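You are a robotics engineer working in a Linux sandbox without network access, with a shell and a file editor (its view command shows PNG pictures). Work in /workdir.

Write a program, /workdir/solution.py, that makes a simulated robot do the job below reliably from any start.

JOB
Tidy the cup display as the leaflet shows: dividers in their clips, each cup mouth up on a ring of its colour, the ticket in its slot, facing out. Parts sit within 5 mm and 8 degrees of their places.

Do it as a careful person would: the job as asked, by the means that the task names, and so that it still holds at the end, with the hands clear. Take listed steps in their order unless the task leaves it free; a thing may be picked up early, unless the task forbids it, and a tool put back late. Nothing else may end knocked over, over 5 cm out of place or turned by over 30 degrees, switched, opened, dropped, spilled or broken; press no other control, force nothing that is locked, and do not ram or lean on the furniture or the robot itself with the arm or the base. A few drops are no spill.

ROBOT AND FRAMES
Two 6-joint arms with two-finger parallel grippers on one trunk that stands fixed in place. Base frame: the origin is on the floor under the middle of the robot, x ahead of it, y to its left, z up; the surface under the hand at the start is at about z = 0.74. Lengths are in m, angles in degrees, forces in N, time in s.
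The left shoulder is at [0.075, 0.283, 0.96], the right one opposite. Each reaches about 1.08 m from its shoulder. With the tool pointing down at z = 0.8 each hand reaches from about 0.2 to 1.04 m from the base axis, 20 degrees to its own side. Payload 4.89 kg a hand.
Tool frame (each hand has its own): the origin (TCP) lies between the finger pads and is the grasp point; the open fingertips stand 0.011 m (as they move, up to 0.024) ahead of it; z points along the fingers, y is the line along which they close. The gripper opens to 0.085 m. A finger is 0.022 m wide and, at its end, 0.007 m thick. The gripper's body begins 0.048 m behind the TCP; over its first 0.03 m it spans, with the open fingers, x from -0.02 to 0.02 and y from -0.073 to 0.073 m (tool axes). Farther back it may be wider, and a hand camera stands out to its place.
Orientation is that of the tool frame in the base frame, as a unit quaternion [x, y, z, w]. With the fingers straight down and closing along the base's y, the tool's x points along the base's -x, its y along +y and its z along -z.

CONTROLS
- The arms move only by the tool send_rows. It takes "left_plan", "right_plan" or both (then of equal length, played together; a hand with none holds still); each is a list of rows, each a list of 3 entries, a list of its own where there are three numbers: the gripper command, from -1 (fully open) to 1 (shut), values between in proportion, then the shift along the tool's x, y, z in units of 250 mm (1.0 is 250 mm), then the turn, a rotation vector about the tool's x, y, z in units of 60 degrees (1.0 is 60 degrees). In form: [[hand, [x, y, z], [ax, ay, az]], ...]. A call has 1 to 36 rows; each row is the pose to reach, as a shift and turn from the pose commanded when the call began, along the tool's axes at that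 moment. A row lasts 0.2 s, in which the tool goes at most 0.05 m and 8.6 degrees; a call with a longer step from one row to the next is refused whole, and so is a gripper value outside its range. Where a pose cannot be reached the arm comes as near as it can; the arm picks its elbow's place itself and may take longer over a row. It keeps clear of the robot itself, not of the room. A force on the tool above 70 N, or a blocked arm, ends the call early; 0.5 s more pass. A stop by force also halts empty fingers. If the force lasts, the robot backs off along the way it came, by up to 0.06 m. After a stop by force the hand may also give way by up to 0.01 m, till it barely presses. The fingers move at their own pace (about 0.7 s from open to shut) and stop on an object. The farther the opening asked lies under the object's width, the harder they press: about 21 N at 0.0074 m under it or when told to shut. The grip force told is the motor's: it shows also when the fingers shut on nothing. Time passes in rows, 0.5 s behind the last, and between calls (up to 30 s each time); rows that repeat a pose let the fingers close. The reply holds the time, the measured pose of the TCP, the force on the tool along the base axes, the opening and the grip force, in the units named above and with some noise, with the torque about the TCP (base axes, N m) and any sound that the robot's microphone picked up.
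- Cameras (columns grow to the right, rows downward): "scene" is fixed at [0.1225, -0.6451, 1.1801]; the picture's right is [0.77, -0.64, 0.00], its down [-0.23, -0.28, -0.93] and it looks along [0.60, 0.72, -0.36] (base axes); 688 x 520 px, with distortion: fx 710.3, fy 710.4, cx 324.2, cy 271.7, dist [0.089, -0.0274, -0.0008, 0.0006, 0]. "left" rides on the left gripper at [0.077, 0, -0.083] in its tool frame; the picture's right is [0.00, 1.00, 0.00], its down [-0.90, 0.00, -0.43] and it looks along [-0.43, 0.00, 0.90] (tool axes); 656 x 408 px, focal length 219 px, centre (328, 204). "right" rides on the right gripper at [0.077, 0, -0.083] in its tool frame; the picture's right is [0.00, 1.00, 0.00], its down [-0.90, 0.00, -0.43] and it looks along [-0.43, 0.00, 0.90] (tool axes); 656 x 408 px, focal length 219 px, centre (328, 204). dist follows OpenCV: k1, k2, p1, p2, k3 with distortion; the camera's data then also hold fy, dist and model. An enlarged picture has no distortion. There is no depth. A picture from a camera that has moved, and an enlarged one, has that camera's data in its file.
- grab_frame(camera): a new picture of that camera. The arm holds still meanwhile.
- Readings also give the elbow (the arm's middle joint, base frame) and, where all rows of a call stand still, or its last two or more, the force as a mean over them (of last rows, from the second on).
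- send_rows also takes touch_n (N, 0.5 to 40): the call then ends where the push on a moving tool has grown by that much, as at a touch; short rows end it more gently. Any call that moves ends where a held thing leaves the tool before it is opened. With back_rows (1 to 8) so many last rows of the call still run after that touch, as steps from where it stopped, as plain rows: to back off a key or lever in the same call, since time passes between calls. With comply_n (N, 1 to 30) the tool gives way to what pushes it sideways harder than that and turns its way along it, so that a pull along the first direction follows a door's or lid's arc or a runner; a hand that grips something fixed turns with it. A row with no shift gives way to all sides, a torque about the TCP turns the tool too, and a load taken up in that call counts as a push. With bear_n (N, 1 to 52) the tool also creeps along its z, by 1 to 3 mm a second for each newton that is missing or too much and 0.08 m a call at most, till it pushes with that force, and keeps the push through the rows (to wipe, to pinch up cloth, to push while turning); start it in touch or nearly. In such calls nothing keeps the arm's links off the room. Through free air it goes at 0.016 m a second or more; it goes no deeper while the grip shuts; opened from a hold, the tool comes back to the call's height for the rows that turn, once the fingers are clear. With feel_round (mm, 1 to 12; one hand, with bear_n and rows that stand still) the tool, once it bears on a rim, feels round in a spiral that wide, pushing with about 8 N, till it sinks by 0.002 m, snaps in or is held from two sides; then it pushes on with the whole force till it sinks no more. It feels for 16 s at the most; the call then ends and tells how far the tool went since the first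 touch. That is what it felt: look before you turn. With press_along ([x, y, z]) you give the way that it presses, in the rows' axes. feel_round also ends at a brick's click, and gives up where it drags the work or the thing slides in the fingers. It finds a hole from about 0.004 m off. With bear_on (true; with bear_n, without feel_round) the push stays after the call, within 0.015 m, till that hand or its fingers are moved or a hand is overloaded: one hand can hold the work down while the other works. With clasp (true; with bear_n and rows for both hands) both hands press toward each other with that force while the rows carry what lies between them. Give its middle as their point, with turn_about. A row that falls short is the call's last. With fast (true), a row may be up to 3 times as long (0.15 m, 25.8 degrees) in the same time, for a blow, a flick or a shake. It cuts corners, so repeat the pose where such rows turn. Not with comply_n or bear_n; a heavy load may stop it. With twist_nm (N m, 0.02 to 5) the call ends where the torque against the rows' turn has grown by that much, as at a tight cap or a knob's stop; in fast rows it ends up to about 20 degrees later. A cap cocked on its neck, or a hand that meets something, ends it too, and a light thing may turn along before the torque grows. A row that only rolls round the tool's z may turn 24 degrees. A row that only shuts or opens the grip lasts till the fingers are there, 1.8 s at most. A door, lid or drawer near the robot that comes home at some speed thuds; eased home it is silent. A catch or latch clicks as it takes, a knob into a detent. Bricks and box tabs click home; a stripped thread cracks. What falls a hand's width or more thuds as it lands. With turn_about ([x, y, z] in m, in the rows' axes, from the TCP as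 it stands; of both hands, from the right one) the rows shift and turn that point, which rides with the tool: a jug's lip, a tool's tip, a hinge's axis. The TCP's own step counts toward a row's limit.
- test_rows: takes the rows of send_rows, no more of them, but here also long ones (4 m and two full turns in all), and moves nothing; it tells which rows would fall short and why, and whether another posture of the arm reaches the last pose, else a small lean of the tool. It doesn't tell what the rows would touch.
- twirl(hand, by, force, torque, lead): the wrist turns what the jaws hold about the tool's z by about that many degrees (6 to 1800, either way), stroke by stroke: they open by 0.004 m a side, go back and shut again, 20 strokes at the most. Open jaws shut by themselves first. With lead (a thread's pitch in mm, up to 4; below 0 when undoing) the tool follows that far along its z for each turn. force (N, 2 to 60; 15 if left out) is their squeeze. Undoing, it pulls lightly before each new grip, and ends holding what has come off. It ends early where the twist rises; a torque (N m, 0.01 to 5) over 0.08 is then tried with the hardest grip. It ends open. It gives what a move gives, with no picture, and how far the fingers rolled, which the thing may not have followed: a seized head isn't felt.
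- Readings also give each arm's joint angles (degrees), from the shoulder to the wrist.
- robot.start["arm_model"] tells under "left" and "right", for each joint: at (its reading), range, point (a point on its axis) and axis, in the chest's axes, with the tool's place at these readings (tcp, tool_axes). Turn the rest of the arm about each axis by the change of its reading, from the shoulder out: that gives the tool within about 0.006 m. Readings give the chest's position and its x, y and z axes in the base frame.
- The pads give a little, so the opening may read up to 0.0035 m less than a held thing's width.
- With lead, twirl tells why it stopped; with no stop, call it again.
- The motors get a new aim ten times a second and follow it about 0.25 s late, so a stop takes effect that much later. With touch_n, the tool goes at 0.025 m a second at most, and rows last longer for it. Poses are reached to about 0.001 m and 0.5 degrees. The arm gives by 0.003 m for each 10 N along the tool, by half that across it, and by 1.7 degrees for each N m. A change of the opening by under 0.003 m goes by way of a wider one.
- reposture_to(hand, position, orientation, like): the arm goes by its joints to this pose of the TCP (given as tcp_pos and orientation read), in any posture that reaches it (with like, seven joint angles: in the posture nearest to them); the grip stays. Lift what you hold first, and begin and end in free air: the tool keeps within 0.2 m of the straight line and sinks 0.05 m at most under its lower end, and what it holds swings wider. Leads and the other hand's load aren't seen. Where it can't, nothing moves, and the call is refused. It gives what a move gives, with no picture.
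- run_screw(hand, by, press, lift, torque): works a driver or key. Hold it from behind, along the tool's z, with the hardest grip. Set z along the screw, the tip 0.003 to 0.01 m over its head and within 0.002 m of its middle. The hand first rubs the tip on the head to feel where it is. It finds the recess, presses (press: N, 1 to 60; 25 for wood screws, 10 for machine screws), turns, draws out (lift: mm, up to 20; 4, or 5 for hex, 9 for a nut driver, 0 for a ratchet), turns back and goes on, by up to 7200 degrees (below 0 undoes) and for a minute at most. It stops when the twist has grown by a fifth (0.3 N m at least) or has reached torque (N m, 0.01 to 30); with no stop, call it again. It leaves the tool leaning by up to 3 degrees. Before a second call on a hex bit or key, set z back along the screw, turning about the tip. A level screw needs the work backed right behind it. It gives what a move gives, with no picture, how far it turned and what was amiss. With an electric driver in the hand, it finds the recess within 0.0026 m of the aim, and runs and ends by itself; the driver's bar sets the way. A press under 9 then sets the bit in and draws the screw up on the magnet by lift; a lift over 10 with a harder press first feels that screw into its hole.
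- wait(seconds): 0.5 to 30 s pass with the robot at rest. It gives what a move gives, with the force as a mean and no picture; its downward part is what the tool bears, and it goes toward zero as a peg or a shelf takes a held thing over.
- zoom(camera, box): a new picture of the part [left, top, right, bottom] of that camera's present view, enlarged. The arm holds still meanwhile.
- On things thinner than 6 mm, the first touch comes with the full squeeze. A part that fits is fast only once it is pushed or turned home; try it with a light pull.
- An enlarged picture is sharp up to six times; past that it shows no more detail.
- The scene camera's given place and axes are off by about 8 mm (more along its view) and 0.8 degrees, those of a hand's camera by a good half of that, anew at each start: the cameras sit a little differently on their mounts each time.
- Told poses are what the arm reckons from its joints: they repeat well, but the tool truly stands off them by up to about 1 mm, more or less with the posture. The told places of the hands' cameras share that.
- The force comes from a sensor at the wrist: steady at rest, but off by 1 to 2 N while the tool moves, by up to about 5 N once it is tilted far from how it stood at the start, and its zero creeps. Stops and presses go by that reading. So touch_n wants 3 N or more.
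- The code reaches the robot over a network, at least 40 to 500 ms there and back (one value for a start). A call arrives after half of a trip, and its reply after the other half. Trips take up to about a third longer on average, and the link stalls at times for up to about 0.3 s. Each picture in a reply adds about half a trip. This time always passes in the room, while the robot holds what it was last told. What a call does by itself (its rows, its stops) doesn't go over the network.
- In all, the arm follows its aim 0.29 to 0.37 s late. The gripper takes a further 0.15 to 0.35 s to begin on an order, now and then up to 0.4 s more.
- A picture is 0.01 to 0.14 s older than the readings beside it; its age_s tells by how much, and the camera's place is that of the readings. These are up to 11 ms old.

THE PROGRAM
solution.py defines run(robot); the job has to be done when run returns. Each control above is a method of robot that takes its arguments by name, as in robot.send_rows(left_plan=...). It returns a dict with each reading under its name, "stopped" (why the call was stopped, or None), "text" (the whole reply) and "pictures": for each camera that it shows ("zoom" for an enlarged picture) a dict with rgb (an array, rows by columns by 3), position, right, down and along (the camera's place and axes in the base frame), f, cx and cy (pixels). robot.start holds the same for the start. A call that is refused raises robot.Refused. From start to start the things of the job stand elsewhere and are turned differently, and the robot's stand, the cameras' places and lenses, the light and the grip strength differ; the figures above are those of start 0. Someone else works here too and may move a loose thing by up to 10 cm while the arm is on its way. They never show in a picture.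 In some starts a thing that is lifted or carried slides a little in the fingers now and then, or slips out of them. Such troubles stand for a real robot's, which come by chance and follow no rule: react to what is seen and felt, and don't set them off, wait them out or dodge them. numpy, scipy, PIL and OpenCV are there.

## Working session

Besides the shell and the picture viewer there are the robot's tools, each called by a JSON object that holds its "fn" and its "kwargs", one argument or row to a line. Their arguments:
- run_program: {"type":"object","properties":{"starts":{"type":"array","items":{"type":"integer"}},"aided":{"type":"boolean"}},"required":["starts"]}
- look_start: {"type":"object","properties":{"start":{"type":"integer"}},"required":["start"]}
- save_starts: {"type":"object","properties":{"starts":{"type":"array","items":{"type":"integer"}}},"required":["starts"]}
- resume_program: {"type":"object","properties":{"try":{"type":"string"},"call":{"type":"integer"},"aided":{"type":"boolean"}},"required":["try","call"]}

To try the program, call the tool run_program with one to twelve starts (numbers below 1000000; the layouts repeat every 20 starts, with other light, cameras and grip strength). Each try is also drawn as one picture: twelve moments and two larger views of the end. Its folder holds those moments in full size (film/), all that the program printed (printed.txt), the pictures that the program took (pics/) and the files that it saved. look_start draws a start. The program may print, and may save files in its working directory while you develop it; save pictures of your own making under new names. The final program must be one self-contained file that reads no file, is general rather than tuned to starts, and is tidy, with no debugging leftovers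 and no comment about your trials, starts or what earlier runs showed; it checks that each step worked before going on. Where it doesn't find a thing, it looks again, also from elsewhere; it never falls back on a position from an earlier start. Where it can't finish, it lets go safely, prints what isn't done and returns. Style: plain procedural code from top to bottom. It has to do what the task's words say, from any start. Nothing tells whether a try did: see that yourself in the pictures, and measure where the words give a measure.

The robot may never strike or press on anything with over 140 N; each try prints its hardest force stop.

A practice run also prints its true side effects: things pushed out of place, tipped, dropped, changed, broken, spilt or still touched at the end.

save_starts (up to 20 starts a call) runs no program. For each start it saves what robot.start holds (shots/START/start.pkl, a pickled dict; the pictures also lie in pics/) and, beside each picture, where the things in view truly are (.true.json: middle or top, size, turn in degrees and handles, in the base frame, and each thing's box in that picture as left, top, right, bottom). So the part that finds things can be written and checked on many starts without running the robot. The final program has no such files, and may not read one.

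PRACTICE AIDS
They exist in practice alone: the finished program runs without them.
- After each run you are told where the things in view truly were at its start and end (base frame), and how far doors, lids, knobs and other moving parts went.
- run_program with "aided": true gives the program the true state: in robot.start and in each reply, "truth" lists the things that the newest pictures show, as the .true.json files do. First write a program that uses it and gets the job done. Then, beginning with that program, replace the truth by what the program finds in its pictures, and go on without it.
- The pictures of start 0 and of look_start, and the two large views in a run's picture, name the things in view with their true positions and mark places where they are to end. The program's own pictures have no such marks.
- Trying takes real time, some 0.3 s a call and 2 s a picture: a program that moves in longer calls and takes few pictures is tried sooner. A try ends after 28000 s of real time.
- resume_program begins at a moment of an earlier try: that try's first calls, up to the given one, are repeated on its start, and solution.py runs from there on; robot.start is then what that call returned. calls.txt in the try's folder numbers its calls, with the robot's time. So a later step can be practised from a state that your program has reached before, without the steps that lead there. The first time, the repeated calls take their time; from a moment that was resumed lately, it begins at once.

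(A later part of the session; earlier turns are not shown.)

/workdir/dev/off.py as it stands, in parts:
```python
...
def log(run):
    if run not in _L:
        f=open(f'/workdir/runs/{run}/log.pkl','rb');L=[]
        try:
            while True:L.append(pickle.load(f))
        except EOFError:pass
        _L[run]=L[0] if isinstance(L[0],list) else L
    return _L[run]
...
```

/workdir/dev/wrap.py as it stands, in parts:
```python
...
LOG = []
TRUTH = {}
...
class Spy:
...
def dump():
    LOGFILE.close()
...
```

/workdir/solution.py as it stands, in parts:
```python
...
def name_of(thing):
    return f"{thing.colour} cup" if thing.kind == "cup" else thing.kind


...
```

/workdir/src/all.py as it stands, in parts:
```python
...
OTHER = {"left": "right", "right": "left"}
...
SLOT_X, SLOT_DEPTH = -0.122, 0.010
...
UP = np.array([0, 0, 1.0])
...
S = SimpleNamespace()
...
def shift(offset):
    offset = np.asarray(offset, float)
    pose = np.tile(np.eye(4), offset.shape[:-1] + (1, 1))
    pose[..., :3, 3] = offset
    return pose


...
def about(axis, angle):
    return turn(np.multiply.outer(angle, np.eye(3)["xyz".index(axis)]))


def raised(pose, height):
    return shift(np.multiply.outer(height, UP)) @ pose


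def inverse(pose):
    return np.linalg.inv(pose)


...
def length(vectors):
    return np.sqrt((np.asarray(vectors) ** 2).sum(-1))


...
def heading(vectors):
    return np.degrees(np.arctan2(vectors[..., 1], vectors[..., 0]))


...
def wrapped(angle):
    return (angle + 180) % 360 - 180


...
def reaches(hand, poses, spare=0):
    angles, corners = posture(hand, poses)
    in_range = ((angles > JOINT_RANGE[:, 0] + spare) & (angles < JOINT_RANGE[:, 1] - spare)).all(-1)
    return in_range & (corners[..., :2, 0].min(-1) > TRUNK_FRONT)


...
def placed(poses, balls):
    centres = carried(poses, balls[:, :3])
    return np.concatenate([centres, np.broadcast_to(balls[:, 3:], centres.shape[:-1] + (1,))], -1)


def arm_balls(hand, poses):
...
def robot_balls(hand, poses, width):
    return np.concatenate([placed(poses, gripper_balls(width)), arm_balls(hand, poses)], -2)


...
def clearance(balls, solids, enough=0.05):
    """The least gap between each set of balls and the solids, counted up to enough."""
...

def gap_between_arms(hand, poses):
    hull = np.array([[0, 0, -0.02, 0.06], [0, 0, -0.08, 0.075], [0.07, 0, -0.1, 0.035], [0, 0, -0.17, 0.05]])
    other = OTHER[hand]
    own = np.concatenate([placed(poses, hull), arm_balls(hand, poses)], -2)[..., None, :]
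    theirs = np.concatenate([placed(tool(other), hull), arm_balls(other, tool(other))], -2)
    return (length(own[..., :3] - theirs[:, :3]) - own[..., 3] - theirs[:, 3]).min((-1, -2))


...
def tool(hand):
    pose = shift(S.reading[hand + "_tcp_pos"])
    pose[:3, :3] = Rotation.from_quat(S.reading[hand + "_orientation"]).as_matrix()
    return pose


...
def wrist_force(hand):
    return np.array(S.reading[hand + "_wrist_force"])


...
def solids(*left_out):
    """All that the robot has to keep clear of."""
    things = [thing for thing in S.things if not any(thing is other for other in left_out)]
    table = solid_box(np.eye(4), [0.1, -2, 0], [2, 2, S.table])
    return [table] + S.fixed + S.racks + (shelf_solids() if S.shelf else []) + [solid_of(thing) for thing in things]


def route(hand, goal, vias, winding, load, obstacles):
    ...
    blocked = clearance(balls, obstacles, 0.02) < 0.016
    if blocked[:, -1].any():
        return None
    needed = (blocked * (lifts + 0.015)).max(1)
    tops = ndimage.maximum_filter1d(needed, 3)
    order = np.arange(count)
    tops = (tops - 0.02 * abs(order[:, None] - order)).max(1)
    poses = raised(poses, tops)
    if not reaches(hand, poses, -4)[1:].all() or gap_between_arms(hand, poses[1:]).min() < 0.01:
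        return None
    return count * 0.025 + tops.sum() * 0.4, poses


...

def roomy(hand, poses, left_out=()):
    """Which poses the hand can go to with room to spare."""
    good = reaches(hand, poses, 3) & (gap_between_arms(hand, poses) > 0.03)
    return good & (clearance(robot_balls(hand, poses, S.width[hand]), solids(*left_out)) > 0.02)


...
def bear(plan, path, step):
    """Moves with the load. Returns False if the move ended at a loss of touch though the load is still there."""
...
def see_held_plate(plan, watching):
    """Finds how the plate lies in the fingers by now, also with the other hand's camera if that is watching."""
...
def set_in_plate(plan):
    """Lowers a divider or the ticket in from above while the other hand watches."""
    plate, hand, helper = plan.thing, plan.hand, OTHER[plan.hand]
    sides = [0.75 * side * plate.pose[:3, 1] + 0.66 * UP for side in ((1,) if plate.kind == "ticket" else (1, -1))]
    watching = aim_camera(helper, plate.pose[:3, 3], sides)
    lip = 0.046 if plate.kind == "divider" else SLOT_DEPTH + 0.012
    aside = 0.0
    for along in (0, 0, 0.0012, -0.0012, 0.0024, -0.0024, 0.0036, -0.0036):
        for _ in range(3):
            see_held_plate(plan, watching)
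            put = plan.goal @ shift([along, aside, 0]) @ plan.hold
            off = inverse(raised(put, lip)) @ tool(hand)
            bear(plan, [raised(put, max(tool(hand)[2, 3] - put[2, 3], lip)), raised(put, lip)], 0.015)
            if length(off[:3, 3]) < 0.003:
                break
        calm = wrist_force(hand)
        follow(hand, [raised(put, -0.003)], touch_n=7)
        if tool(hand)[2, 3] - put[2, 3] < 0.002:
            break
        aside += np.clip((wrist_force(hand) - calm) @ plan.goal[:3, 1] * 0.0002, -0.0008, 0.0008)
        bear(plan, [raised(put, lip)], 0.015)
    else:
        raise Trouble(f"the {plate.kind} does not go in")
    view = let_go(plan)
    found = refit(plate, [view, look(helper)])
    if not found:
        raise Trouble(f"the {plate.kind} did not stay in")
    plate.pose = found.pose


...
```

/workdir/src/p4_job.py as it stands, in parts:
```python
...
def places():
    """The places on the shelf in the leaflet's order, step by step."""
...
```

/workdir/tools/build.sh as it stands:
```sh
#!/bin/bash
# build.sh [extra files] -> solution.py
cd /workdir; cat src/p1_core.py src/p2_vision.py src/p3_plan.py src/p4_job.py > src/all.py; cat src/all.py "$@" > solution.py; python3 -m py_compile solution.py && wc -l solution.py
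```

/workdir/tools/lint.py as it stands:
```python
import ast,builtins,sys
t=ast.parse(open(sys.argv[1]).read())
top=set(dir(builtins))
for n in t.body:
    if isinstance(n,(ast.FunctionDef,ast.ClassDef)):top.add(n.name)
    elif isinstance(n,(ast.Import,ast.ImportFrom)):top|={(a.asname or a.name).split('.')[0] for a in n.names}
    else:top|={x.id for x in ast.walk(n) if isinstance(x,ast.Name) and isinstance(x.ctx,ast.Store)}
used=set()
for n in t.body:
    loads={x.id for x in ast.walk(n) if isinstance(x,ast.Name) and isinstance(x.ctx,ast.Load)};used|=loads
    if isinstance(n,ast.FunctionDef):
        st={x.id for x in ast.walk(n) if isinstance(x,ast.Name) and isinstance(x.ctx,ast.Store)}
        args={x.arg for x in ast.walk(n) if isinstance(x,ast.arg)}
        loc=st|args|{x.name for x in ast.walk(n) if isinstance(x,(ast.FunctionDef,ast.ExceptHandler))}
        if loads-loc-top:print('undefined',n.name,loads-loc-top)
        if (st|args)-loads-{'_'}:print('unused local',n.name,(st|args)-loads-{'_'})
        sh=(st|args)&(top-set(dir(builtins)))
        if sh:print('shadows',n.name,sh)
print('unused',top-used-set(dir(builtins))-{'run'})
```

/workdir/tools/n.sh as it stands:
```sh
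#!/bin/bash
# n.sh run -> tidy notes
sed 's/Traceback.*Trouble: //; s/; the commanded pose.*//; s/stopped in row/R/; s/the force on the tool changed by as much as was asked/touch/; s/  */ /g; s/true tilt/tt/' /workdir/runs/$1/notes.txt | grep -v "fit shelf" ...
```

```bash
cd /workdir; ls runs/020_start9/film runs/020_start9/pics | head -40; tail -5 runs/020_start9/printed.txt; head -5 runs/020_start9/calls.txt; cp -r src src_020
python3 - <<'E'
import re
p='/workdir/src/p1_core.py'; s=open(p).read()
s=s.replace('''def gap_between_arms(hand, poses):
    hull = np.array([[0, 0, -0.02, 0.06], [0, 0, -0.08, 0.075], [0.07, 0, -0.1, 0.035], [0, 0, -0.17, 0.05]])
    other = OTHER[hand]
    own = np.concatenate([placed(poses, hull), arm_balls(hand, poses)], -2)[..., None, :]
    theirs = np.concatenate([placed(tool(other), hull), arm_balls(other, tool(other))], -2)
''','''def gap_between_arms(hand, poses, other_pose):
    hull = np.array([[0, 0, -0.02, 0.06], [0, 0, -0.08, 0.075], [0.07, 0, -0.1, 0.035], [0, 0, -0.17, 0.05]])
    own = np.concatenate([placed(poses, hull), arm_balls(hand, poses)], -2)[..., None, :]
    theirs = np.concatenate([placed(other_pose, hull), arm_balls(OTHER[hand], other_pose)], -2)
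''')
open(p,'w').write(s)
p='/workdir/src/p3_plan.py'; s=open(p).read()
s=s.replace("gap_between_arms(hand, poses[1:]).min() < 0.01","gap_between_arms(hand, poses[1:], tool(OTHER[hand])).min() < 0.01")
s=s.replace('''def roomy(hand, poses, left_out=()):
    """Which poses the hand can go to with room to spare."""
    good = reaches(hand, poses, 3) & (gap_between_arms(hand, poses) > 0.03)
    return good & (clearance(robot_balls(hand, poses, S.width[hand]), solids(*left_out)) > 0.02)
''','''def roomy(hand, poses):
    """Which poses the hand can go to with room to spare, also for the other hand to set down what it holds."""
    good = reaches(hand, poses, 3) & (gap_between_arms(hand, poses, tool(OTHER[hand])) > 0.03)
    if S.holding:
        good &= gap_between_arms(hand, poses, S.holding.goal @ S.holding.hold) > 0.035
    return good & (clearance(robot_balls(hand, poses, S.width[hand]), solids()) > 0.02)
''')
open(p,'w').write(s)
p='/workdir/src/p4_job.py'; s=open(p).read()
old=s[s.index('    lip = 0.046 if plate.kind'):s.index('        calm = wrist_force(hand)')]
new='''    lip = 0.046 if plate.kind == "divider" else SLOT_DEPTH + 0.012
    walled, aside = plate.kind == "divider" and plan.final, 0.0
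    for along in (0, 0, 0.0012, -0.0012, 0.0024, -0.0024, 0.0036, -0.0036):
        for _ in range(3):
            see_held_plate(plan, watching)
            lengthwise = S.shelf.pose[:3, 0] if walled else plan.goal[:3, 0]
            put = shift((along + 0.001 * walled) * lengthwise + aside * plan.goal[:3, 1]) @ plan.goal @ plan.hold
            entry = shift(lip * UP - 0.004 * walled * lengthwise) @ put
            off = inverse(entry) @ tool(hand)
            bear(plan, [raised(entry, max(tool(hand)[2, 3] - entry[2, 3], 0)), entry], 0.015)
            if length(off[:3, 3]) < 0.003:
                break
        if walled:
            bear(plan, [raised(entry, 0.034 - lip), raised(put, 0.034), raised(put, 0.034)], 0.003)
'''
s=s.replace(old,new)
s=s.replace('''    """Lowers a divider or the ticket in from above while the other hand watches."""
''','''    """Lowers a divider or the ticket in from above while the other hand watches.

    A divider barely fits between the shelf's walls, so it goes in short of the back wall and then down along it.
    """
''')
open(p,'w').write(s)
E
tools/build.sh dev/wrap.py dev/run_full.py; python3 tools/lint.py src/all.py; grep -n "roomy(" src/all.py
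```

```text
runs/020_start9/film:
00_0s.png
01_31s.png
02_76s.png
03_126s.png
04_156s.png
05_194s.png
06_278s.png
07_344s.png
08_431s.png
09_532s.png
10_732s.png
11_826s.png

runs/020_start9/pics:
000_left.json
000_left.png
000_right.json
000_right.png
000_scene.json
000_scene.png
004_left.json
004_left.png
006_left.json
006_left.png
009_left.json
009_left.png
011_left.json
011_left.png
014_left.json
014_left.png
016_left.json
016_left.png
019_left.json
019_left.png
021_left.json
021_left.png
024_left.json
024_left.png
026_left.json
Looking round again: the divider does not go in.
The display is tidy.
sim 826.1 real 1093 calls 501 views 134 MB 324
1 4.2 s send_rows
2 8.2 s send_rows
3 8.3 s grab_frame
4 12.6 s send_rows
5 12.7 s grab_frame
1531 solution.py
shadows gripper_balls {'x'}
shadows thing_balls {'x', 'y'}
shadows clearance {'solids'}
shadows in_sight {'solids'}
unused local shelf_outline {'eye', 'shelf'}
shadows find_edges {'solids'}
shadows fit {'reaches', 'solids'}
shadows find_leaflet {'x', 'y'}
shadows settle_cup {'x', 'y'}
shadows table_views {'x', 'y'}
shadows find_shelf {'x', 'y'}
shadows mark_off {'x', 'y'}
shadows places {'y'}
unused set()
805:def roomy(hand, poses):
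820:    poses = poses[roomy(hand, poses)]
984:    for pose in poses[roomy(hand, poses)]:
```

```bash
cd /workdir; python3 - <<'E'
p='/workdir/src/p4_job.py'; s=open(p).read()
s=s.replace("bear(plan, [raised(entry, 0.034 - lip), raised(put, 0.034), raised(put, 0.034)], 0.003)","bear(plan, 2 * [raised(entry, 0.034 - lip)] + 2 * [raised(put, 0.034)], 0.003)")
open(p,'w').write(s)
E
cat > dev/run_full.py <<'E'
_run = run
def end_check():
    T = TRUTH.get('last')
    if not T: return
    sh = [t for t in T if t['name'] == 'cup display shelf']
    if not sh: return
    yaw = sh[0]['yaw'] + 90; own = heading(S.shelf.pose[:3, 0])
    if abs(wrapped(own - yaw)) < 0.7: yaw = own
    F = shift([*sh[0]['centre'][:2], 0.752]) @ about('z', yaw) @ shift([0.0087, 0, 0])
    out = []
    for step in places():
        for p in step:
            key = {'cup': getattr(p, 'colour', '') + ' paper cup', 'divider': 'shelf divider', 'ticket': 'cup price ticket'}[p.kind]
            ts = [t for t in T if t['name'] == key]
            g = (F @ p.spot)[:3, 3]
            if not ts: out.append('?'); continue
            t = min(ts, key=lambda t: length(np.array(t['centre']) - g))
            out.append(f"{length(np.array(t['centre']) - g) * 1000:.1f}" + (f"/{t['tilt']}" if t['tilt'] else '') + (f"y{wrapped(t['yaw'] - yaw - 90):.0f}" if p.kind == 'ticket' else ''))
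    print('END', ' '.join(out))
def run(robot):
    t0 = time.time()
    try:
        _run(Spy(robot))
        end_check()
    except Exception:
        traceback.print_exc()
    import resource
    print('sim', S.reading['time'], 'real', round(time.time() - t0), 'calls', S.robot.calls, 'views', len(LOG), 'MB', resource.getrusage(resource.RUSAGE_SELF).ru_maxrss // 1024)
    dump()
E
tools/build.sh dev/wrap.py dev/run_full.py
```

```text
1525 solution.py
```

{"fn": "run_program", "kwargs": {
  "starts": [20,21,22,23,24,28,31,32,34,36,37],
  "aided": true
}}

```text
start 20: the program ran to its end; ended at 895 s after 472 calls; force stops 0; side effects: none; picture: runs/023_start20/film.png
truly, at the start (base frame, m): cup display shelf middle [0.678, 0.023, 0.766], turned -92.0 degrees; shelf divider middle [0.665, -0.25, 0.791], turned 0.0 degrees; shelf divider middle [0.665, -0.295, 0.791], turned 0.0 degrees; cup price ticket middle [0.645, -0.34, 0.767], turned -180.0 degrees; blue paper cup middle [0.478, 0.094, 0.765], turned -40.0 degrees; orange paper cup middle [0.518, 0.33, 0.771], turned 116.0 degrees; green paper cup middle [0.889, 0.31, 0.771], turned 8.0 degrees; blue paper cup middle [0.658, 0.346, 0.765], turned 179.0 degrees; orange paper cup middle [0.666, 0.214, 0.765], turned 26.0 degrees; green paper cup middle [0.742, 0.385, 0.765], turned -90.0 degrees; green paper cup middle [0.491, -0.097, 0.765], turned -118.0 degrees; blue paper cup middle [0.649, -0.16, 0.771], turned -16.0 degrees; orange paper cup middle [0.76, -0.179, 0.765], turned 54.0 degrees; cup display leaflet middle [0.921, 0.022, 0.873], turned -91.0 degrees; name plate middle [0.555, -0.51, 0.764], turned -90.0 degrees
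truly, at the end (base frame, m): cup display shelf middle [0.678, 0.023, 0.766], turned -92.0 degrees; shelf divider middle [0.692, 0.132, 0.797], turned -2.0 degrees; shelf divider middle [0.684, -0.088, 0.797], turned -2.0 degrees; cup price ticket middle [0.567, 0.027, 0.773], turned -92.0 degrees; blue paper cup middle [0.685, -0.044, 0.783], turned -2.0 degrees; orange paper cup middle [0.754, 0.02, 0.783], turned 88.0 degrees; green paper cup middle [0.756, 0.087, 0.783], turned -2.0 degrees; blue paper cup middle [0.618, -0.042, 0.783], turned 129.0 degrees; orange paper cup middle [0.623, 0.025, 0.783], turned 42.0 degrees; green paper cup middle [0.621, 0.091, 0.783], turned -139.0 degrees; green paper cup middle [0.69, 0.089, 0.783], turned -129.0 degrees; blue paper cup middle [0.751, -0.046, 0.783], turned -15.0 degrees; orange paper cup middle [0.686, 0.022, 0.783], turned 8.0 degrees; name plate middle [0.555, -0.51, 0.764], turned -90.0 degrees; square pole middle [0.555, -0.63, 0.788], turned -90.0 degrees; top rail middle [0.645, -0.54, 0.758], turned -90.0 degrees
Looking round again: the blue cup has left the fingers.
The display is tidy.
END 1.6/2 1.4 0.5 0.9 0.6 1.1 1.0 1.1 1.7 0.9 3.3 2.2/7y-180
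sim 894.9 real 1211 calls 472 views 107 MB 323

start 21: the program ran to its end; ended at 1225 s after 560 calls; force stops 0; side effects: none; picture: runs/023_start21/film.png
truly, at the start (base frame, m): cup display shelf middle [0.686, -0.078, 0.766], turned -96.0 degrees; shelf divider middle [0.665, -0.35, 0.791], turned 0.0 degrees; shelf divider middle [0.665, -0.395, 0.791], turned 0.0 degrees; cup price ticket middle [0.645, -0.44, 0.767], turned -180.0 degrees; blue paper cup middle [0.466, 0.107, 0.765], turned -60.0 degrees; orange paper cup middle [0.442, 0.201, 0.771], turned 103.0 degrees; green paper cup middle [0.661, 0.125, 0.771], turned 85.0 degrees; blue paper cup middle [0.567, 0.235, 0.765], turned -153.0 degrees; orange paper cup middle [0.746, 0.132, 0.765], turned 14.0 degrees; green paper cup middle [0.772, 0.265, 0.765], turned -136.0 degrees; green paper cup middle [0.504, -0.277, 0.765], turned -88.0 degrees; blue paper cup middle [0.456, -0.053, 0.771], turned -135.0 degrees; orange paper cup middle [0.749, -0.282, 0.765], turned 43.0 degrees; name plate middle [0.555, -0.61, 0.764], turned -90.0 degrees; figure cassette middle [0.74, -0.64, 0.796], turned -90.0 degrees; top rail middle [0.645, -0.64, 0.758], turned -90.0 degrees
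truly, at the end (base frame, m): cup display shelf middle [0.686, -0.079, 0.766], turned -96.0 degrees; shelf divider middle [0.708, 0.03, 0.797], turned -6.0 degrees; shelf divider middle [0.684, -0.189, 0.797], turned -6.0 degrees; cup price ticket middle [0.645, -0.44, 0.767], turned -180.0 degrees; blue paper cup middle [0.688, -0.145, 0.783], turned -85.0 degrees; orange paper cup middle [0.763, -0.087, 0.783], turned 91.0 degrees; green paper cup middle [0.769, -0.021, 0.783], turned 70.0 degrees; blue paper cup middle [0.621, -0.139, 0.783], turned -147.0 degrees; orange paper cup middle [0.628, -0.072, 0.783], turned 43.0 degrees; green paper cup middle [0.634, -0.006, 0.783], turned 126.0 degrees; green paper cup middle [0.702, -0.014, 0.783], turned -67.0 degrees; blue paper cup middle [0.754, -0.152, 0.783], turned -152.0 degrees; orange paper cup middle [0.694, -0.079, 0.783], turned 3.0 degrees; name plate middle [0.555, -0.61, 0.764], turned -90.0 degrees; display hook middle [0.534, 0.661, 0.779], turned -90.0 degrees; display hook middle [0.534, 0.713, 0.779], turned -90.0 degrees
Looking round again: the ticket has left the fingers.
Looking round again: the ticket is not where it was.
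Looking round again: the ticket is not where it was.
Looking round again: the ticket is not where it was.
Looking round again: the ticket is not where it was.
Giving up: the ticket is not where it was.
Not done: ticket
END 1.3 1.6 0.8 1.9 1.8 0.8 1.8 1.3 1.4 0.6 0.8 380.2y96
sim 1224.5 real 1482 calls 560 views 145 MB 323

start 22: the program ran to its end; ended at 864 s after 489 calls; force stops 0; side effects: none; picture: runs/023_start22/film.png
truly, at the start (base frame, m): cup display shelf middle [0.647, 0.021, 0.766], turned -96.0 degrees; shelf divider middle [0.665, -0.25, 0.791], turned 0.0 degrees; shelf divider middle [0.665, -0.295, 0.791], turned 0.0 degrees; cup price ticket middle [0.645, -0.34, 0.767], turned -180.0 degrees; blue paper cup middle [0.584, 0.217, 0.765], turned -77.0 degrees; orange paper cup middle [0.491, 0.332, 0.771], turned 93.0 degrees; green paper cup middle [0.415, 0.059, 0.771], turned 75.0 degrees; blue paper cup middle [0.637, 0.315, 0.765], turned -136.0 degrees; orange paper cup middle [0.74, 0.222, 0.765], turned 18.0 degrees; green paper cup middle [0.748, 0.339, 0.765], turned -139.0 degrees; green paper cup middle [0.562, -0.196, 0.765], turned -104.0 degrees; blue paper cup middle [0.661, -0.172, 0.771], turned -23.0 degrees; orange paper cup middle [0.774, -0.179, 0.765], turned 87.0 degrees; name plate middle [0.555, -0.51, 0.764], turned -90.0 degrees; top rail middle [0.645, -0.54, 0.758], turned -90.0 degrees; figure cassette middle [0.74, -0.54, 0.796], turned -90.0 degrees
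truly, at the end (base frame, m): cup display shelf middle [0.647, 0.021, 0.766], turned -96.0 degrees; shelf divider middle [0.669, 0.13, 0.797], turned -6.0 degrees; shelf divider middle [0.645, -0.09, 0.797], turned -6.0 degrees; cup price ticket middle [0.534, 0.034, 0.773], turned -96.0 degrees; blue paper cup middle [0.583, -0.039, 0.783], turned -88.0 degrees; orange paper cup middle [0.723, 0.013, 0.783], turned 70.0 degrees; green paper cup middle [0.73, 0.079, 0.783], turned 90.0 degrees; blue paper cup middle [0.649, -0.046, 0.783], turned 142.0 degrees; orange paper cup middle [0.589, 0.026, 0.783], turned 102.0 degrees; green paper cup middle [0.663, 0.087, 0.783], turned 163.0 degrees; green paper cup middle [0.597, 0.094, 0.783], turned -66.0 degrees; blue paper cup middle [0.715, -0.054, 0.783], turned -22.0 degrees; orange paper cup middle [0.656, 0.02, 0.783], turned -178.0 degrees; name plate middle [0.555, -0.51, 0.764], turned -90.0 degrees; square pole middle [0.555, -0.63, 0.788], turned -90.0 degrees; top rail middle [0.645, -0.54, 0.758], turned -90.0 degrees
Looking round again: the orange cup has left the fingers.
Looking round again: the fingers found no orange cup.
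The display is tidy.
END 1.3 1.4 0.8 0.5 0.9 0.6 1.0 0.6 0.8 1.4 1.4 0.7y-180
sim 864.1 real 1189 calls 489 views 118 MB 323

start 23: the program ran to its end; ended at 1449 s after 740 calls; force stops 0; side effects: rows blue broken; picture: runs/023_start23/film.png
truly, at the start (base frame, m): cup display shelf middle [0.609, -0.034, 0.766], turned -87.0 degrees; shelf divider middle [0.665, -0.3, 0.791], turned 0.0 degrees; shelf divider middle [0.665, -0.345, 0.791], turned 0.0 degrees; cup price ticket middle [0.645, -0.39, 0.767], turned -180.0 degrees; blue paper cup middle [0.512, 0.151, 0.765], turned -87.0 degrees; orange paper cup middle [0.497, 0.389, 0.771], turned 15.0 degrees; green paper cup middle [0.642, 0.16, 0.771], turned -52.0 degrees; blue paper cup middle [0.614, 0.297, 0.765], turned -129.0 degrees; orange paper cup middle [0.735, 0.159, 0.765], turned 2.0 degrees; green paper cup middle [0.829, 0.274, 0.765], turned -100.0 degrees; green paper cup middle [0.552, -0.232, 0.765], turned -112.0 degrees; blue paper cup middle [0.657, -0.22, 0.771], turned -20.0 degrees; orange paper cup middle [0.753, -0.222, 0.765], turned 93.0 degrees; name plate middle [0.555, -0.56, 0.764], turned -90.0 degrees; cup display leaflet middle [0.914, -0.016, 0.873], turned -89.0 degrees; figure cassette middle [0.74, -0.59, 0.796], turned -90.0 degrees
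truly, at the end (base frame, m): cup display shelf middle [0.609, -0.034, 0.766], turned -87.0 degrees; shelf divider middle [0.613, 0.075, 0.797], turned 3.0 degrees; shelf divider middle [0.624, -0.142, 0.797], turned 3.0 degrees; cup price ticket middle [0.493, -0.04, 0.773], turned -87.0 degrees; blue paper cup middle [0.62, -0.101, 0.783], turned -85.0 degrees; orange paper cup middle [0.684, -0.031, 0.783], turned -26.0 degrees; green paper cup middle [0.681, 0.036, 0.783], turned -54.0 degrees; blue paper cup middle [0.552, -0.103, 0.783], turned -160.0 degrees; orange paper cup middle [0.616, -0.033, 0.783], turned -45.0 degrees; green paper cup middle [0.614, 0.033, 0.783], turned 159.0 degrees; green paper cup middle [0.548, 0.03, 0.783], turned -67.0 degrees; blue paper cup middle [0.688, -0.097, 0.783], turned -10.0 degrees; orange paper cup middle [0.549, -0.037, 0.783], turned 55.0 degrees; name plate middle [0.555, -0.56, 0.764], turned -90.0 degrees; square pole middle [0.555, -0.68, 0.788], turned -90.0 degrees; display hook middle [0.534, 0.711, 0.779], turned -90.0 degrees
Looking round again: the blue cup did not stay as it was set down.
Looking round again: no way was found to bring a blue cup to its place.
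Looking round again: no way was found to bring a blue cup to its place.
Looking round again: no way was found to bring a blue cup to its place.
Looking round again: no way was found to bring a blue cup to its place.
Looking round again: no way was found to bring a blue cup to its place.
Giving up: no way was found to bring a blue cup to its place.
Not done: blue cup
END 1.9/1 2.2/2 0.9 0.6 1.0 0.8 1.2/1 1.9 0.7 2.2 1.8 2.9/7y-180
sim 1449.3 real 1863 calls 740 views 229 MB 324

start 24: the program ran to its end; ended at 859 s after 490 calls; force stops 0; side effects: none; picture: runs/023_start24/film.png
truly, at the start (base frame, m): cup display shelf middle [0.738, -0.019, 0.766], turned -89.0 degrees; shelf divider middle [0.765, -0.3, 0.791], turned 0.0 degrees; shelf divider middle [0.765, -0.345, 0.791], turned 0.0 degrees; cup price ticket middle [0.745, -0.39, 0.767], turned -180.0 degrees; blue paper cup middle [0.662, 0.166, 0.765], turned -70.0 degrees; orange paper cup middle [0.546, 0.13, 0.771], turned -88.0 degrees; green paper cup middle [1.018, 0.293, 0.771], turned 149.0 degrees; blue paper cup middle [0.739, 0.287, 0.765], turned -170.0 degrees; orange paper cup middle [0.812, 0.167, 0.765], turned -18.0 degrees; green paper cup middle [0.877, 0.262, 0.765], turned -80.0 degrees; green paper cup middle [0.665, -0.245, 0.765], turned -85.0 degrees; blue paper cup middle [0.757, -0.235, 0.771], turned 175.0 degrees; orange paper cup middle [0.856, -0.21, 0.765], turned 78.0 degrees; name plate middle [0.655, -0.56, 0.764], turned -90.0 degrees; top rail middle [0.745, -0.59, 0.758], turned -90.0 degrees; figure cassette middle [0.84, -0.59, 0.796], turned -90.0 degrees
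truly, at the end (base frame, m): cup display shelf middle [0.738, -0.019, 0.766], turned -89.0 degrees; shelf divider middle [0.746, 0.092, 0.797], turned 1.0 degrees; shelf divider middle [0.75, -0.129, 0.797], turned 1.0 degrees; cup price ticket middle [0.624, -0.021, 0.773], turned -89.0 degrees; blue paper cup middle [0.68, -0.087, 0.783], turned -79.0 degrees; orange paper cup middle [0.813, -0.017, 0.783], turned -109.0 degrees; green paper cup middle [0.813, 0.05, 0.783], turned 139.0 degrees; blue paper cup middle [0.747, -0.085, 0.783], turned 87.0 degrees; orange paper cup middle [0.746, -0.018, 0.783], turned -106.0 degrees; green paper cup middle [0.745, 0.048, 0.783], turned -136.0 degrees; green paper cup middle [0.678, 0.046, 0.783], turned -68.0 degrees; blue paper cup middle [0.813, -0.084, 0.783], turned -175.0 degrees; orange paper cup middle [0.68, -0.02, 0.783], turned 80.0 degrees; name plate middle [0.655, -0.56, 0.764], turned -90.0 degrees; square pole middle [0.655, -0.68, 0.788], turned -90.0 degrees; display hook middle [0.634, 0.711, 0.779], turned -90.0 degrees
The display is tidy.
END 1.6 1.1 1.0 2.1 1.0 0.6 1.4 1.2 1.0 1.2 0.6 0.8y180
sim 858.5 real 1172 calls 490 views 102 MB 324

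start 28: the program ran to its end; ended at 701 s after 418 calls; force stops 0; side effects: none; picture: runs/023_start28/film.png
truly, at the start (base frame, m): cup display shelf middle [0.647, 0.087, 0.766], turned -88.0 degrees; shelf divider middle [0.665, -0.2, 0.791], turned 0.0 degrees; shelf divider middle [0.665, -0.245, 0.791], turned 0.0 degrees; cup price ticket middle [0.645, -0.29, 0.767], turned -180.0 degrees; blue paper cup middle [0.613, 0.273, 0.765], turned -80.0 degrees; orange paper cup middle [0.381, 0.159, 0.771], turned 12.0 degrees; green paper cup middle [0.387, 0.27, 0.771], turned -178.0 degrees; blue paper cup middle [0.619, 0.392, 0.765], turned -156.0 degrees; orange paper cup middle [0.724, 0.283, 0.765], turned 11.0 degrees; green paper cup middle [0.748, 0.419, 0.765], turned -115.0 degrees; green paper cup middle [0.598, -0.149, 0.765], turned -84.0 degrees; blue paper cup middle [0.866, -0.215, 0.771], turned 20.0 degrees; orange paper cup middle [0.694, -0.117, 0.765], turned 110.0 degrees
truly, at the end (base frame, m): cup display shelf middle [0.648, 0.087, 0.766], turned -88.0 degrees; shelf divider middle [0.655, 0.197, 0.797], turned 2.0 degrees; shelf divider middle [0.66, -0.022, 0.797], turned 1.0 degrees; cup price ticket middle [0.534, 0.084, 0.773], turned -89.0 degrees; blue paper cup middle [0.592, 0.018, 0.783], turned -89.0 degrees; orange paper cup middle [0.725, 0.088, 0.783], turned -5.0 degrees; green paper cup middle [0.721, 0.156, 0.783], turned -179.0 degrees; blue paper cup middle [0.659, 0.022, 0.783], turned -130.0 degrees; orange paper cup middle [0.59, 0.085, 0.783], turned -77.0 degrees; green paper cup middle [0.655, 0.154, 0.783], turned 163.0 degrees; green paper cup middle [0.588, 0.153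, 0.783], turned -58.0 degrees; blue paper cup middle [0.725, 0.022, 0.783], turned 40.0 degrees; orange paper cup middle [0.656, 0.087, 0.783], turned 153.0 degrees; square pole middle [0.555, -0.58, 0.788], turned -90.0 degrees; name plate middle [0.555, -0.46, 0.764], turned -90.0 degrees; top rail middle [0.645, -0.49, 0.758], turned -90.0 degrees
The display is tidy.
END 1.6 1.2/2 0.9 0.8 1.8 0.6 1.9 0.9 0.8 0.8 0.7 0.8y179
sim 700.8 real 1009 calls 418 views 97 MB 323

start 31: the program ran to its end; ended at 764 s after 428 calls; force stops 0; side effects: none; picture: runs/023_start31/film.png
truly, at the start (base frame, m): cup display shelf middle [0.654, 0.014, 0.766], turned -86.0 degrees; shelf divider middle [0.665, -0.25, 0.791], turned 0.0 degrees; shelf divider middle [0.665, -0.295, 0.791], turned 0.0 degrees; cup price ticket middle [0.645, -0.34, 0.767], turned -180.0 degrees; blue paper cup middle [0.529, 0.193, 0.765], turned -87.0 degrees; orange paper cup middle [0.41, 0.245, 0.771], turned 44.0 degrees; green paper cup middle [0.416, 0.356, 0.771], turned 83.0 degrees; blue paper cup middle [0.518, 0.31, 0.765], turned -132.0 degrees; orange paper cup middle [0.693, 0.218, 0.765], turned 11.0 degrees; green paper cup middle [0.791, 0.295, 0.765], turned -79.0 degrees; green paper cup middle [0.541, -0.176, 0.765], turned -103.0 degrees; blue paper cup middle [0.65, -0.18, 0.771], turned 170.0 degrees; orange paper cup middle [0.748, -0.17, 0.765], turned 83.0 degrees; cup display leaflet middle [0.923, 0.03, 0.873], turned -88.0 degrees; name plate middle [0.555, -0.51, 0.764], turned -90.0 degrees
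truly, at the end (base frame, m): cup display shelf middle [0.654, 0.014, 0.766], turned -86.0 degrees; shelf divider middle [0.657, 0.125, 0.797], turned 3.0 degrees; shelf divider middle [0.67, -0.095, 0.797], turned 4.0 degrees; cup price ticket middle [0.54, 0.007, 0.773], turned -87.0 degrees; blue paper cup middle [0.666, -0.052, 0.783], turned -88.0 degrees; orange paper cup middle [0.729, 0.019, 0.783], turned 31.0 degrees; green paper cup middle [0.725, 0.085, 0.783], turned 52.0 degrees; blue paper cup middle [0.6, -0.055, 0.783], turned -116.0 degrees; orange paper cup middle [0.595, 0.011, 0.783], turned 90.0 degrees; green paper cup middle [0.591, 0.077, 0.783], turned -115.0 degrees; green paper cup middle [0.658, 0.082, 0.783], turned -73.0 degrees; blue paper cup middle [0.734, -0.047, 0.783], turned -170.0 degrees; orange paper cup middle [0.663, 0.015, 0.783], turned -145.0 degrees; name plate middle [0.555, -0.51, 0.764], turned -90.0 degrees; square pole middle [0.555, -0.63, 0.788], turned -90.0 degrees; top rail middle [0.645, -0.54, 0.758], turned -90.0 degrees
The display is tidy.
END 1.2 0.9 0.9 1.3 0.8 0.9 1.0 0.7 0.9 1.6 1.1 0.9y179
sim 763.7 real 1082 calls 428 views 96 MB 324

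start 32: the program ran to its end; ended at 823 s after 467 calls; force stops 0; side effects: none; picture: runs/023_start32/film.png
truly, at the start (base frame, m): cup display shelf middle [0.684, 0.014, 0.766], turned -91.0 degrees; shelf divider middle [0.665, -0.25, 0.791], turned 0.0 degrees; shelf divider middle [0.665, -0.295, 0.791], turned 0.0 degrees; cup price ticket middle [0.645, -0.34, 0.767], turned -180.0 degrees; blue paper cup middle [0.555, 0.258, 0.765], turned -66.0 degrees; orange paper cup middle [0.516, 0.366, 0.771], turned 94.0 degrees; green paper cup middle [0.37, 0.19, 0.771], turned 5.0 degrees; blue paper cup middle [0.66, 0.327, 0.765], turned -164.0 degrees; orange paper cup middle [0.733, 0.219, 0.765], turned 21.0 degrees; green paper cup middle [0.817, 0.337, 0.765], turned -91.0 degrees; green paper cup middle [0.44, -0.058, 0.765], turned -111.0 degrees; blue paper cup middle [0.565, -0.173, 0.771], turned 89.0 degrees; orange paper cup middle [0.677, -0.178, 0.765], turned 85.0 degrees; name plate middle [0.555, -0.51, 0.764], turned -90.0 degrees; cup display leaflet middle [0.919, 0.031, 0.873], turned -90.0 degrees
truly, at the end (base frame, m): cup display shelf middle [0.684, 0.014, 0.766], turned -91.0 degrees; shelf divider middle [0.696, 0.123, 0.797], turned -1.0 degrees; shelf divider middle [0.693, -0.096, 0.797], turned -1.0 degrees; cup price ticket middle [0.571, 0.016, 0.773], turned -91.0 degrees; blue paper cup middle [0.694, -0.052, 0.783], turned -110.0 degrees; orange paper cup middle [0.761, 0.013, 0.783], turned 63.0 degrees; green paper cup middle [0.762, 0.08, 0.783], turned -15.0 degrees; blue paper cup middle [0.625, -0.052, 0.783], turned 118.0 degrees; orange paper cup middle [0.626, 0.016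, 0.783], turned 71.0 degrees; green paper cup middle [0.628, 0.081, 0.783], turned -100.0 degrees; green paper cup middle [0.694, 0.08, 0.783], turned -132.0 degrees; blue paper cup middle [0.76, -0.054, 0.783], turned 89.0 degrees; orange paper cup middle [0.693, 0.014, 0.783], turned 130.0 degrees; name plate middle [0.555, -0.51, 0.764], turned -90.0 degrees; square pole middle [0.555, -0.63, 0.788], turned -90.0 degrees; top rail middle [0.645, -0.54, 0.758], turned -90.0 degrees
Looking round again: the right hand has no free way.
Looking round again: the right hand has no free way.
The display is tidy.
END 2.5/2 1.6 1.7 1.2 1.4 1.2 2.4 0.6 1.8 0.6 1.5 0.8y180
sim 823.3 real 1146 calls 467 views 116 MB 323

start 34: the program ran to its end; ended at 841 s after 495 calls; force stops 0; side effects: none; picture: runs/023_start34/film.png
truly, at the start (base frame, m): cup display shelf middle [0.596, 0.029, 0.766], turned -89.0 degrees; shelf divider middle [0.665, -0.25, 0.791], turned 0.0 degrees; shelf divider middle [0.665, -0.295, 0.791], turned 0.0 degrees; cup price ticket middle [0.645, -0.34, 0.767], turned -180.0 degrees; blue paper cup middle [0.557, 0.25, 0.765], turned -99.0 degrees; orange paper cup middle [0.409, 0.271, 0.771], turned 18.0 degrees; green paper cup middle [0.663, 0.21, 0.771], turned -50.0 degrees; blue paper cup middle [0.583, 0.357, 0.765], turned -140.0 degrees; orange paper cup middle [0.766, 0.177, 0.765], turned 5.0 degrees; green paper cup middle [0.823, 0.332, 0.765], turned -108.0 degrees; green paper cup middle [0.488, -0.19, 0.765], turned -76.0 degrees; blue paper cup middle [0.475, -0.289, 0.771], turned 31.0 degrees; orange paper cup middle [0.723, -0.183, 0.765], turned 63.0 degrees; figure cassette middle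 [0.74, -0.54, 0.796], turned -90.0 degrees; name plate middle [0.555, -0.51, 0.764], turned -90.0 degrees; top rail middle [0.645, -0.54, 0.758], turned -90.0 degrees
truly, at the end (base frame, m): cup display shelf middle [0.596, 0.029, 0.766], turned -89.0 degrees; shelf divider middle [0.604, 0.138, 0.797], turned 1.0 degrees; shelf divider middle [0.607, -0.081, 0.797], turned 1.0 degrees; cup price ticket middle [0.483, 0.027, 0.773], turned -89.0 degrees; blue paper cup middle [0.606, -0.038, 0.783], turned -108.0 degrees; orange paper cup middle [0.671, 0.03, 0.783], turned -9.0 degrees; green paper cup middle [0.67, 0.097, 0.783], turned -56.0 degrees; blue paper cup middle [0.538, -0.039, 0.783], turned 139.0 degrees; orange paper cup middle [0.537, 0.028, 0.783], turned -87.0 degrees; green paper cup middle [0.536, 0.095, 0.783], turned -77.0 degrees; green paper cup middle [0.603, 0.096, 0.783], turned -68.0 degrees; blue paper cup middle [0.672, -0.038, 0.783], turned 49.0 degrees; orange paper cup middle [0.604, 0.029, 0.783], turned -109.0 degrees; name plate middle [0.555, -0.51, 0.764], turned -90.0 degrees; square pole middle [0.555, -0.63, 0.788], turned -90.0 degrees; top rail middle [0.645, -0.54, 0.758], turned -90.0 degrees
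Looking round again: the orange cup is not where it was.
The display is tidy.
END 1.8/2 0.8 0.9 1.4 0.9 0.9 0.6 0.9 0.9 0.8 0.9 0.5y-180
sim 840.5 real 1166 calls 495 views 117 MB 324

start 36: the program ran to its end; ended at 787 s after 455 calls; force stops 0; side effects: none; picture: runs/023_start36/film.png
truly, at the start (base frame, m): cup display shelf middle [0.693, 0.076, 0.766], turned -85.0 degrees; shelf divider middle [0.715, -0.2, 0.791], turned 0.0 degrees; shelf divider middle [0.715, -0.245, 0.791], turned 0.0 degrees; cup price ticket middle [0.695, -0.29, 0.767], turned -180.0 degrees; blue paper cup middle [0.651, 0.268, 0.765], turned -82.0 degrees; orange paper cup middle [0.523, 0.268, 0.771], turned -130.0 degrees; green paper cup middle [0.461, 0.359, 0.771], turned 14.0 degrees; blue paper cup middle [0.707, 0.397, 0.765], turned -176.0 degrees; orange paper cup middle [0.786, 0.286, 0.765], turned 4.0 degrees; green paper cup middle [0.807, 0.425, 0.765], turned -109.0 degrees; green paper cup middle [0.596, -0.138, 0.765], turned -106.0 degrees; blue paper cup middle [0.462, 0.104, 0.771], turned 105.0 degrees; orange paper cup middle [0.807, -0.13, 0.765], turned 72.0 degrees; display hook middle [0.584, 0.811, 0.779], turned -90.0 degrees; name plate middle [0.605, -0.46, 0.764], turned -90.0 degrees
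truly, at the end (base frame, m): cup display shelf middle [0.693, 0.076, 0.766], turned -85.0 degrees; shelf divider middle [0.693, 0.187, 0.797], turned 5.0 degrees; shelf divider middle [0.713, -0.033, 0.797], turned 5.0 degrees; cup price ticket middle [0.58, 0.066, 0.773], turned -85.0 degrees; blue paper cup middle [0.707, 0.01, 0.783], turned -117.0 degrees; orange paper cup middle [0.767, 0.084, 0.783], turned -125.0 degrees; green paper cup middle [0.762, 0.15, 0.783], turned 3.0 degrees; blue paper cup middle [0.641, 0.003, 0.783], turned 112.0 degrees; orange paper cup middle [0.7, 0.076, 0.783], turned -108.0 degrees; green paper cup middle [0.629, 0.138, 0.783], turned -106.0 degrees; green paper cup middle [0.695, 0.143, 0.783], turned -63.0 degrees; blue paper cup middle [0.774, 0.017, 0.783], turned 82.0 degrees; orange paper cup middle [0.637, 0.072, 0.783], turned 62.0 degrees; square pole middle [0.605, -0.58, 0.788], turned -90.0 degrees; name plate middle [0.605, -0.46, 0.764], turned -90.0 degrees; top rail middle [0.695, -0.49, 0.758], turned -90.0 degrees
Looking round again: the orange cup is not where it was.
The display is tidy.
END 1.2 1.5 0.8 1.1 1.9 1.0 0.8 1.9 0.7 1.2 2.5 0.2y180
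sim 787.4 real 1109 calls 455 views 107 MB 324

start 37: the program ran to its end; ended at 787 s after 413 calls; force stops 0; side effects: none; picture: runs/023_start37/film.png
truly, at the start (base frame, m): cup display shelf middle [0.674, -0.071, 0.766], turned -94.0 degrees; shelf divider middle [0.715, -0.35, 0.791], turned 0.0 degrees; shelf divider middle [0.715, -0.395, 0.791], turned 0.0 degrees; cup price ticket middle [0.695, -0.44, 0.767], turned -180.0 degrees; blue paper cup middle [0.569, 0.144, 0.765], turned -79.0 degrees; orange paper cup middle [0.469, 0.267, 0.771], turned 127.0 degrees; green paper cup middle [0.687, 0.329, 0.771], turned -111.0 degrees; blue paper cup middle [0.685, 0.173, 0.765], turned -139.0 degrees; orange paper cup middle [0.816, 0.115, 0.765], turned 3.0 degrees; green paper cup middle [0.785, 0.288, 0.765], turned -89.0 degrees; green paper cup middle [0.565, -0.284, 0.765], turned -113.0 degrees; blue paper cup middle [0.678, -0.261, 0.771], turned -74.0 degrees; orange paper cup middle [0.792, -0.287, 0.765], turned 61.0 degrees; name plate middle [0.605, -0.61, 0.764], turned -90.0 degrees; figure cassette middle [0.79, -0.64, 0.796], turned -90.0 degrees; cup display leaflet middle [0.972, -0.097, 0.873], turned -92.0 degrees
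truly, at the end (base frame, m): cup display shelf middle [0.674, -0.071, 0.766], turned -94.0 degrees; shelf divider middle [0.693, 0.037, 0.797], turned -4.0 degrees; shelf divider middle [0.676, -0.182, 0.797], turned -4.0 degrees; cup price ticket middle [0.561, -0.063, 0.773], turned -94.0 degrees; blue paper cup middle [0.678, -0.14, 0.783], turned -53.0 degrees; orange paper cup middle [0.75, -0.077, 0.783], turned 91.0 degrees; green paper cup middle [0.755, -0.01, 0.783], turned -136.0 degrees; blue paper cup middle [0.61, -0.133, 0.783], turned -87.0 degrees; orange paper cup middle [0.682, -0.072, 0.783], turned -43.0 degrees; green paper cup middle [0.62, 0.0, 0.783], turned -171.0 degrees; green paper cup middle [0.687, -0.005, 0.783], turned -61.0 degrees; blue paper cup middle [0.745, -0.145, 0.783], turned -71.0 degrees; orange paper cup middle [0.616, -0.067, 0.783], turned 11.0 degrees; name plate middle [0.605, -0.61, 0.764], turned -90.0 degrees; display hook middle [0.584, 0.661, 0.779], turned -90.0 degrees; display hook middle [0.584, 0.713, 0.779], turned -90.0 degrees
The display is tidy.
END 2.6 1.6 0.7 1.7 0.8 0.9 1.7 0.9 1.0 1.1 0.6 0.5y-180
sim 786.7 real 1092 calls 413 views 96 MB 323
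```

```bash
cd /workdir; tools/n.sh 023_start21 170 | grep -v STOCK | tail -42
```

```text
[c78 v31 t197] !! R 1 (right hand): touch
[c123 v41 t294] !! R 1 (left hand): touch
[c348 v73 t736] !! R 2 (left hand): the held thing left the tool
```

```bash
cd /workdir; tools/n.sh 023_start23 170 | grep -v STOCK | grep -n "TAKE\|TROUBLE\|gripped\|done\|letgo\|!!" | cut -c1-175 | head -120
```

```text
1:[c59 v26 t133] !! R 1 (right hand): touch
2:[c81 v33 t171] !! R 1 (right hand): touch
3:[c183 v52 t343] !! R 1 (left hand): touch
4:[c392 v88 t694] !! R 1 (right hand): the held thing left the tool
5:[c464 v103 t813] !! R 1 (right hand): touch
```

```bash
cd /workdir; tail -12 dev/wrap.py; python3 - <<'E'
old=open('/workdir/runs/020_start9/solution.py').read()
w=open('/workdir/dev/wrap.py').read()
rest=old[old.index(w)+len(w):]
spies=rest[:rest.index('_run = run')]
open('/workdir/dev/spies.py','w').write(spies)
print(spies[:300])
E
cat > tools/dev.sh <<'E'
#!/bin/bash
cd /workdir; tools/build.sh dev/wrap.py dev/spies.py ${1:-dev/run_full.py}
E
chmod +x tools/dev.sh
cat > dev/story.py <<'E'
from off import *
run=sys.argv[1]; a=int(sys.argv[2]); b=int(sys.argv[3])
L=log(run)
for i,e in enumerate(L):
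    if not a<=i<b: continue
    st=pickle.loads(e['state']); r=e['reading']; h=e['hand']; H=st['holding']
    s=f"v{i} c{e['call']} t{r['time']:.0f} {h[0]} tcp {np.round(r[h+'_tcp_pos'],3)} w {r[h+'_gripper_width']:.4f} f {r[h+'_gripper_force']} sb{st['setbacks']} n{len(st['things'])}"
    if H: s+=f" HOLD {name_of(H.thing)} {H.hand} final {H.final} span {H.grip.span:.4f} cmd {st['width'][H.hand]:.4f}"
    print(s)
E
cd dev; python3 story.py 023_start21 70 110
```

```text
        return call
def dump():
    LOGFILE.close()
def vs_truth(thing, pose=None):
    pose = thing.pose if pose is None else pose
    key = {'cup': getattr(thing, 'colour', '') + ' paper cup', 'divider': 'shelf divider', 'ticket': 'cup price ticket'}[thing.kind]
    ts = [t for t in TRUTH.get('last') or [] if t['name'] == key]
    own = f"at {np.round(pose[:3,3]*1000,1)} tilt {tilt(pose):.1f}"
    if not ts: return own
    t = min(ts, key=lambda t: length(np.array(t['centre']) - pose[:3, 3]))
    return own + f" | err {np.round((pose[:3,3]-t['centre'])*1000,1)} true tilt {t['tilt']} yaw {t['yaw']}"
S.stage = ''
def _spy(name, before=None, after=None):
    f = globals()[name]
    def g(*a, **k):
        S.stage = name
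        if before: before(*a, **k)
        r = f(*a, **k)
        if after: after(r, *a, **k)
        return r
    globals()[name] = g
_spy('take', lambda p: note('== TAKE', name_of(p.thing), 
v70 c318 t678 r tcp [0.558 0.233 0.865] w 0.0200 f 0.0 sb0 n12
v71 c325 t693 r tcp [ 0.611 -0.114  0.867] w 0.0048 f 18.9 sb0 n12 HOLD blue cup right final True span 0.0000 cmd 0.0000
v72 c330 t700 r tcp [ 0.61  -0.115  0.878] w 0.0200 f 0.0 sb0 n12
v73 c333 t712 l tcp [0.746 0.127 0.832] w 0.0669 f 0.0 sb0 n12
v74 c355 t748 l tcp [0.657 0.161 0.793] w 0.0519 f 0.9 sb0 n12 HOLD orange cup left final False span 0.0507 cmd 0.0512
v75 c360 t756 l tcp [0.657 0.162 0.834] w 0.0669 f 0.0 sb0 n12
v76 c363 t769 r tcp [0.658 0.161 0.832] w 0.0675 f 0.1 sb0 n12
v77 c385 t805 r tcp [0.65  0.169 0.799] w 0.0508 f 1.5 sb0 n12 HOLD orange cup right final False span 0.0510 cmd 0.0515
v78 c390 t812 r tcp [0.65  0.169 0.838] w 0.0669 f 0.0 sb0 n12
v79 c393 t825 l tcp [0.639 0.146 0.866] w 0.0205 f 0.0 sb0 n12
v80 c400 t840 l tcp [ 0.608 -0.086  0.9  ] w 0.0048 f 19.0 sb0 n12 HOLD orange cup left final True span 0.0000 cmd 0.0000
v81 c405 t848 l tcp [ 0.606 -0.086  0.878] w 0.0200 f 0.0 sb0 n12
v82 c408 t860 r tcp [ 0.697 -0.302  0.855] w 0.0669 f 0.2 sb0 n12
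v83 c410 t864 r tcp [ 0.686 -0.514  0.942] w 0.0669 f 0.1 sb0 n12
v84 c412 t868 r tcp [ 0.645 -0.44   0.853] w 0.0143 f 0.1 sb0 n12
v85 c422 t891 l tcp [0.473 0.021 0.961] w 0.0200 f 0.0 sb1 n12
v86 c424 t895 l tcp [0.495 0.221 0.961] w 0.0200 f 0.0 sb1 n12
v87 c426 t899 l tcp [0.695 0.281 0.96 ] w 0.0200 f 0.0 sb1 n12
v88 c428 t903 l tcp [0.695 0.02  0.961] w 0.0200 f 0.1 sb1 n12
v89 c430 t907 l tcp [0.831 0.221 1.07 ] w 0.0200 f 0.1 sb1 n12
v90 c433 t917 r tcp [ 0.474 -0.18   0.961] w 0.0121 f 0.2 sb1 n12
v91 c435 t921 r tcp [ 0.495 -0.38   0.96 ] w 0.0121 f 0.1 sb1 n12
v92 c437 t925 r tcp [ 0.696 -0.439  0.96 ] w 0.0121 f 0.1 sb1 n12
v93 c439 t930 r tcp [ 0.694 -0.18   0.961] w 0.0121 f 0.1 sb1 n12
v94 c441 t934 r tcp [ 0.829 -0.38   1.071] w 0.0121 f 0.1 sb1 n12
v95 c443 t941 r tcp [ 0.7   -0.304  0.882] w 0.0121 f 0.0 sb1 n12
v96 c445 t946 r tcp [ 0.695 -0.612  0.925] w 0.0121 f 0.0 sb1 n12
v97 c450 t959 l tcp [0.477 0.021 0.961] w 0.0200 f 0.1 sb2 n12
v98 c452 t963 l tcp [0.495 0.22  0.96 ] w 0.0200 f 0.2 sb2 n12
v99 c454 t967 l tcp [0.695 0.28  0.961] w 0.0200 f 0.1 sb2 n12
v100 c456 t971 l tcp [0.694 0.02  0.96 ] w 0.0200 f 0.0 sb2 n12
v101 c458 t976 l tcp [0.83  0.222 1.07 ] w 0.0200 f 0.1 sb2 n12
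v102 c461 t986 r tcp [ 0.475 -0.18   0.961] w 0.0240 f 0.0 sb2 n12
v103 c463 t990 r tcp [ 0.495 -0.379  0.96 ] w 0.0240 f 0.0 sb2 n12
v104 c465 t994 r tcp [ 0.696 -0.439  0.96 ] w 0.0240 f 0.1 sb2 n12
v105 c467 t998 r tcp [ 0.695 -0.179  0.961] w 0.0240 f 0.1 sb2 n12
v106 c469 t1002 r tcp [ 0.83 -0.38  1.07] w 0.0240 f 0.1 sb2 n12
v107 c471 t1009 r tcp [ 0.7   -0.304  0.883] w 0.0240 f 0.0 sb2 n12
v108 c473 t1014 r tcp [ 0.693 -0.611  0.926] w 0.0240 f 0.0 sb2 n12
v109 c478 t1027 l tcp [0.474 0.021 0.961] w 0.0200 f 0.0 sb3 n12
```

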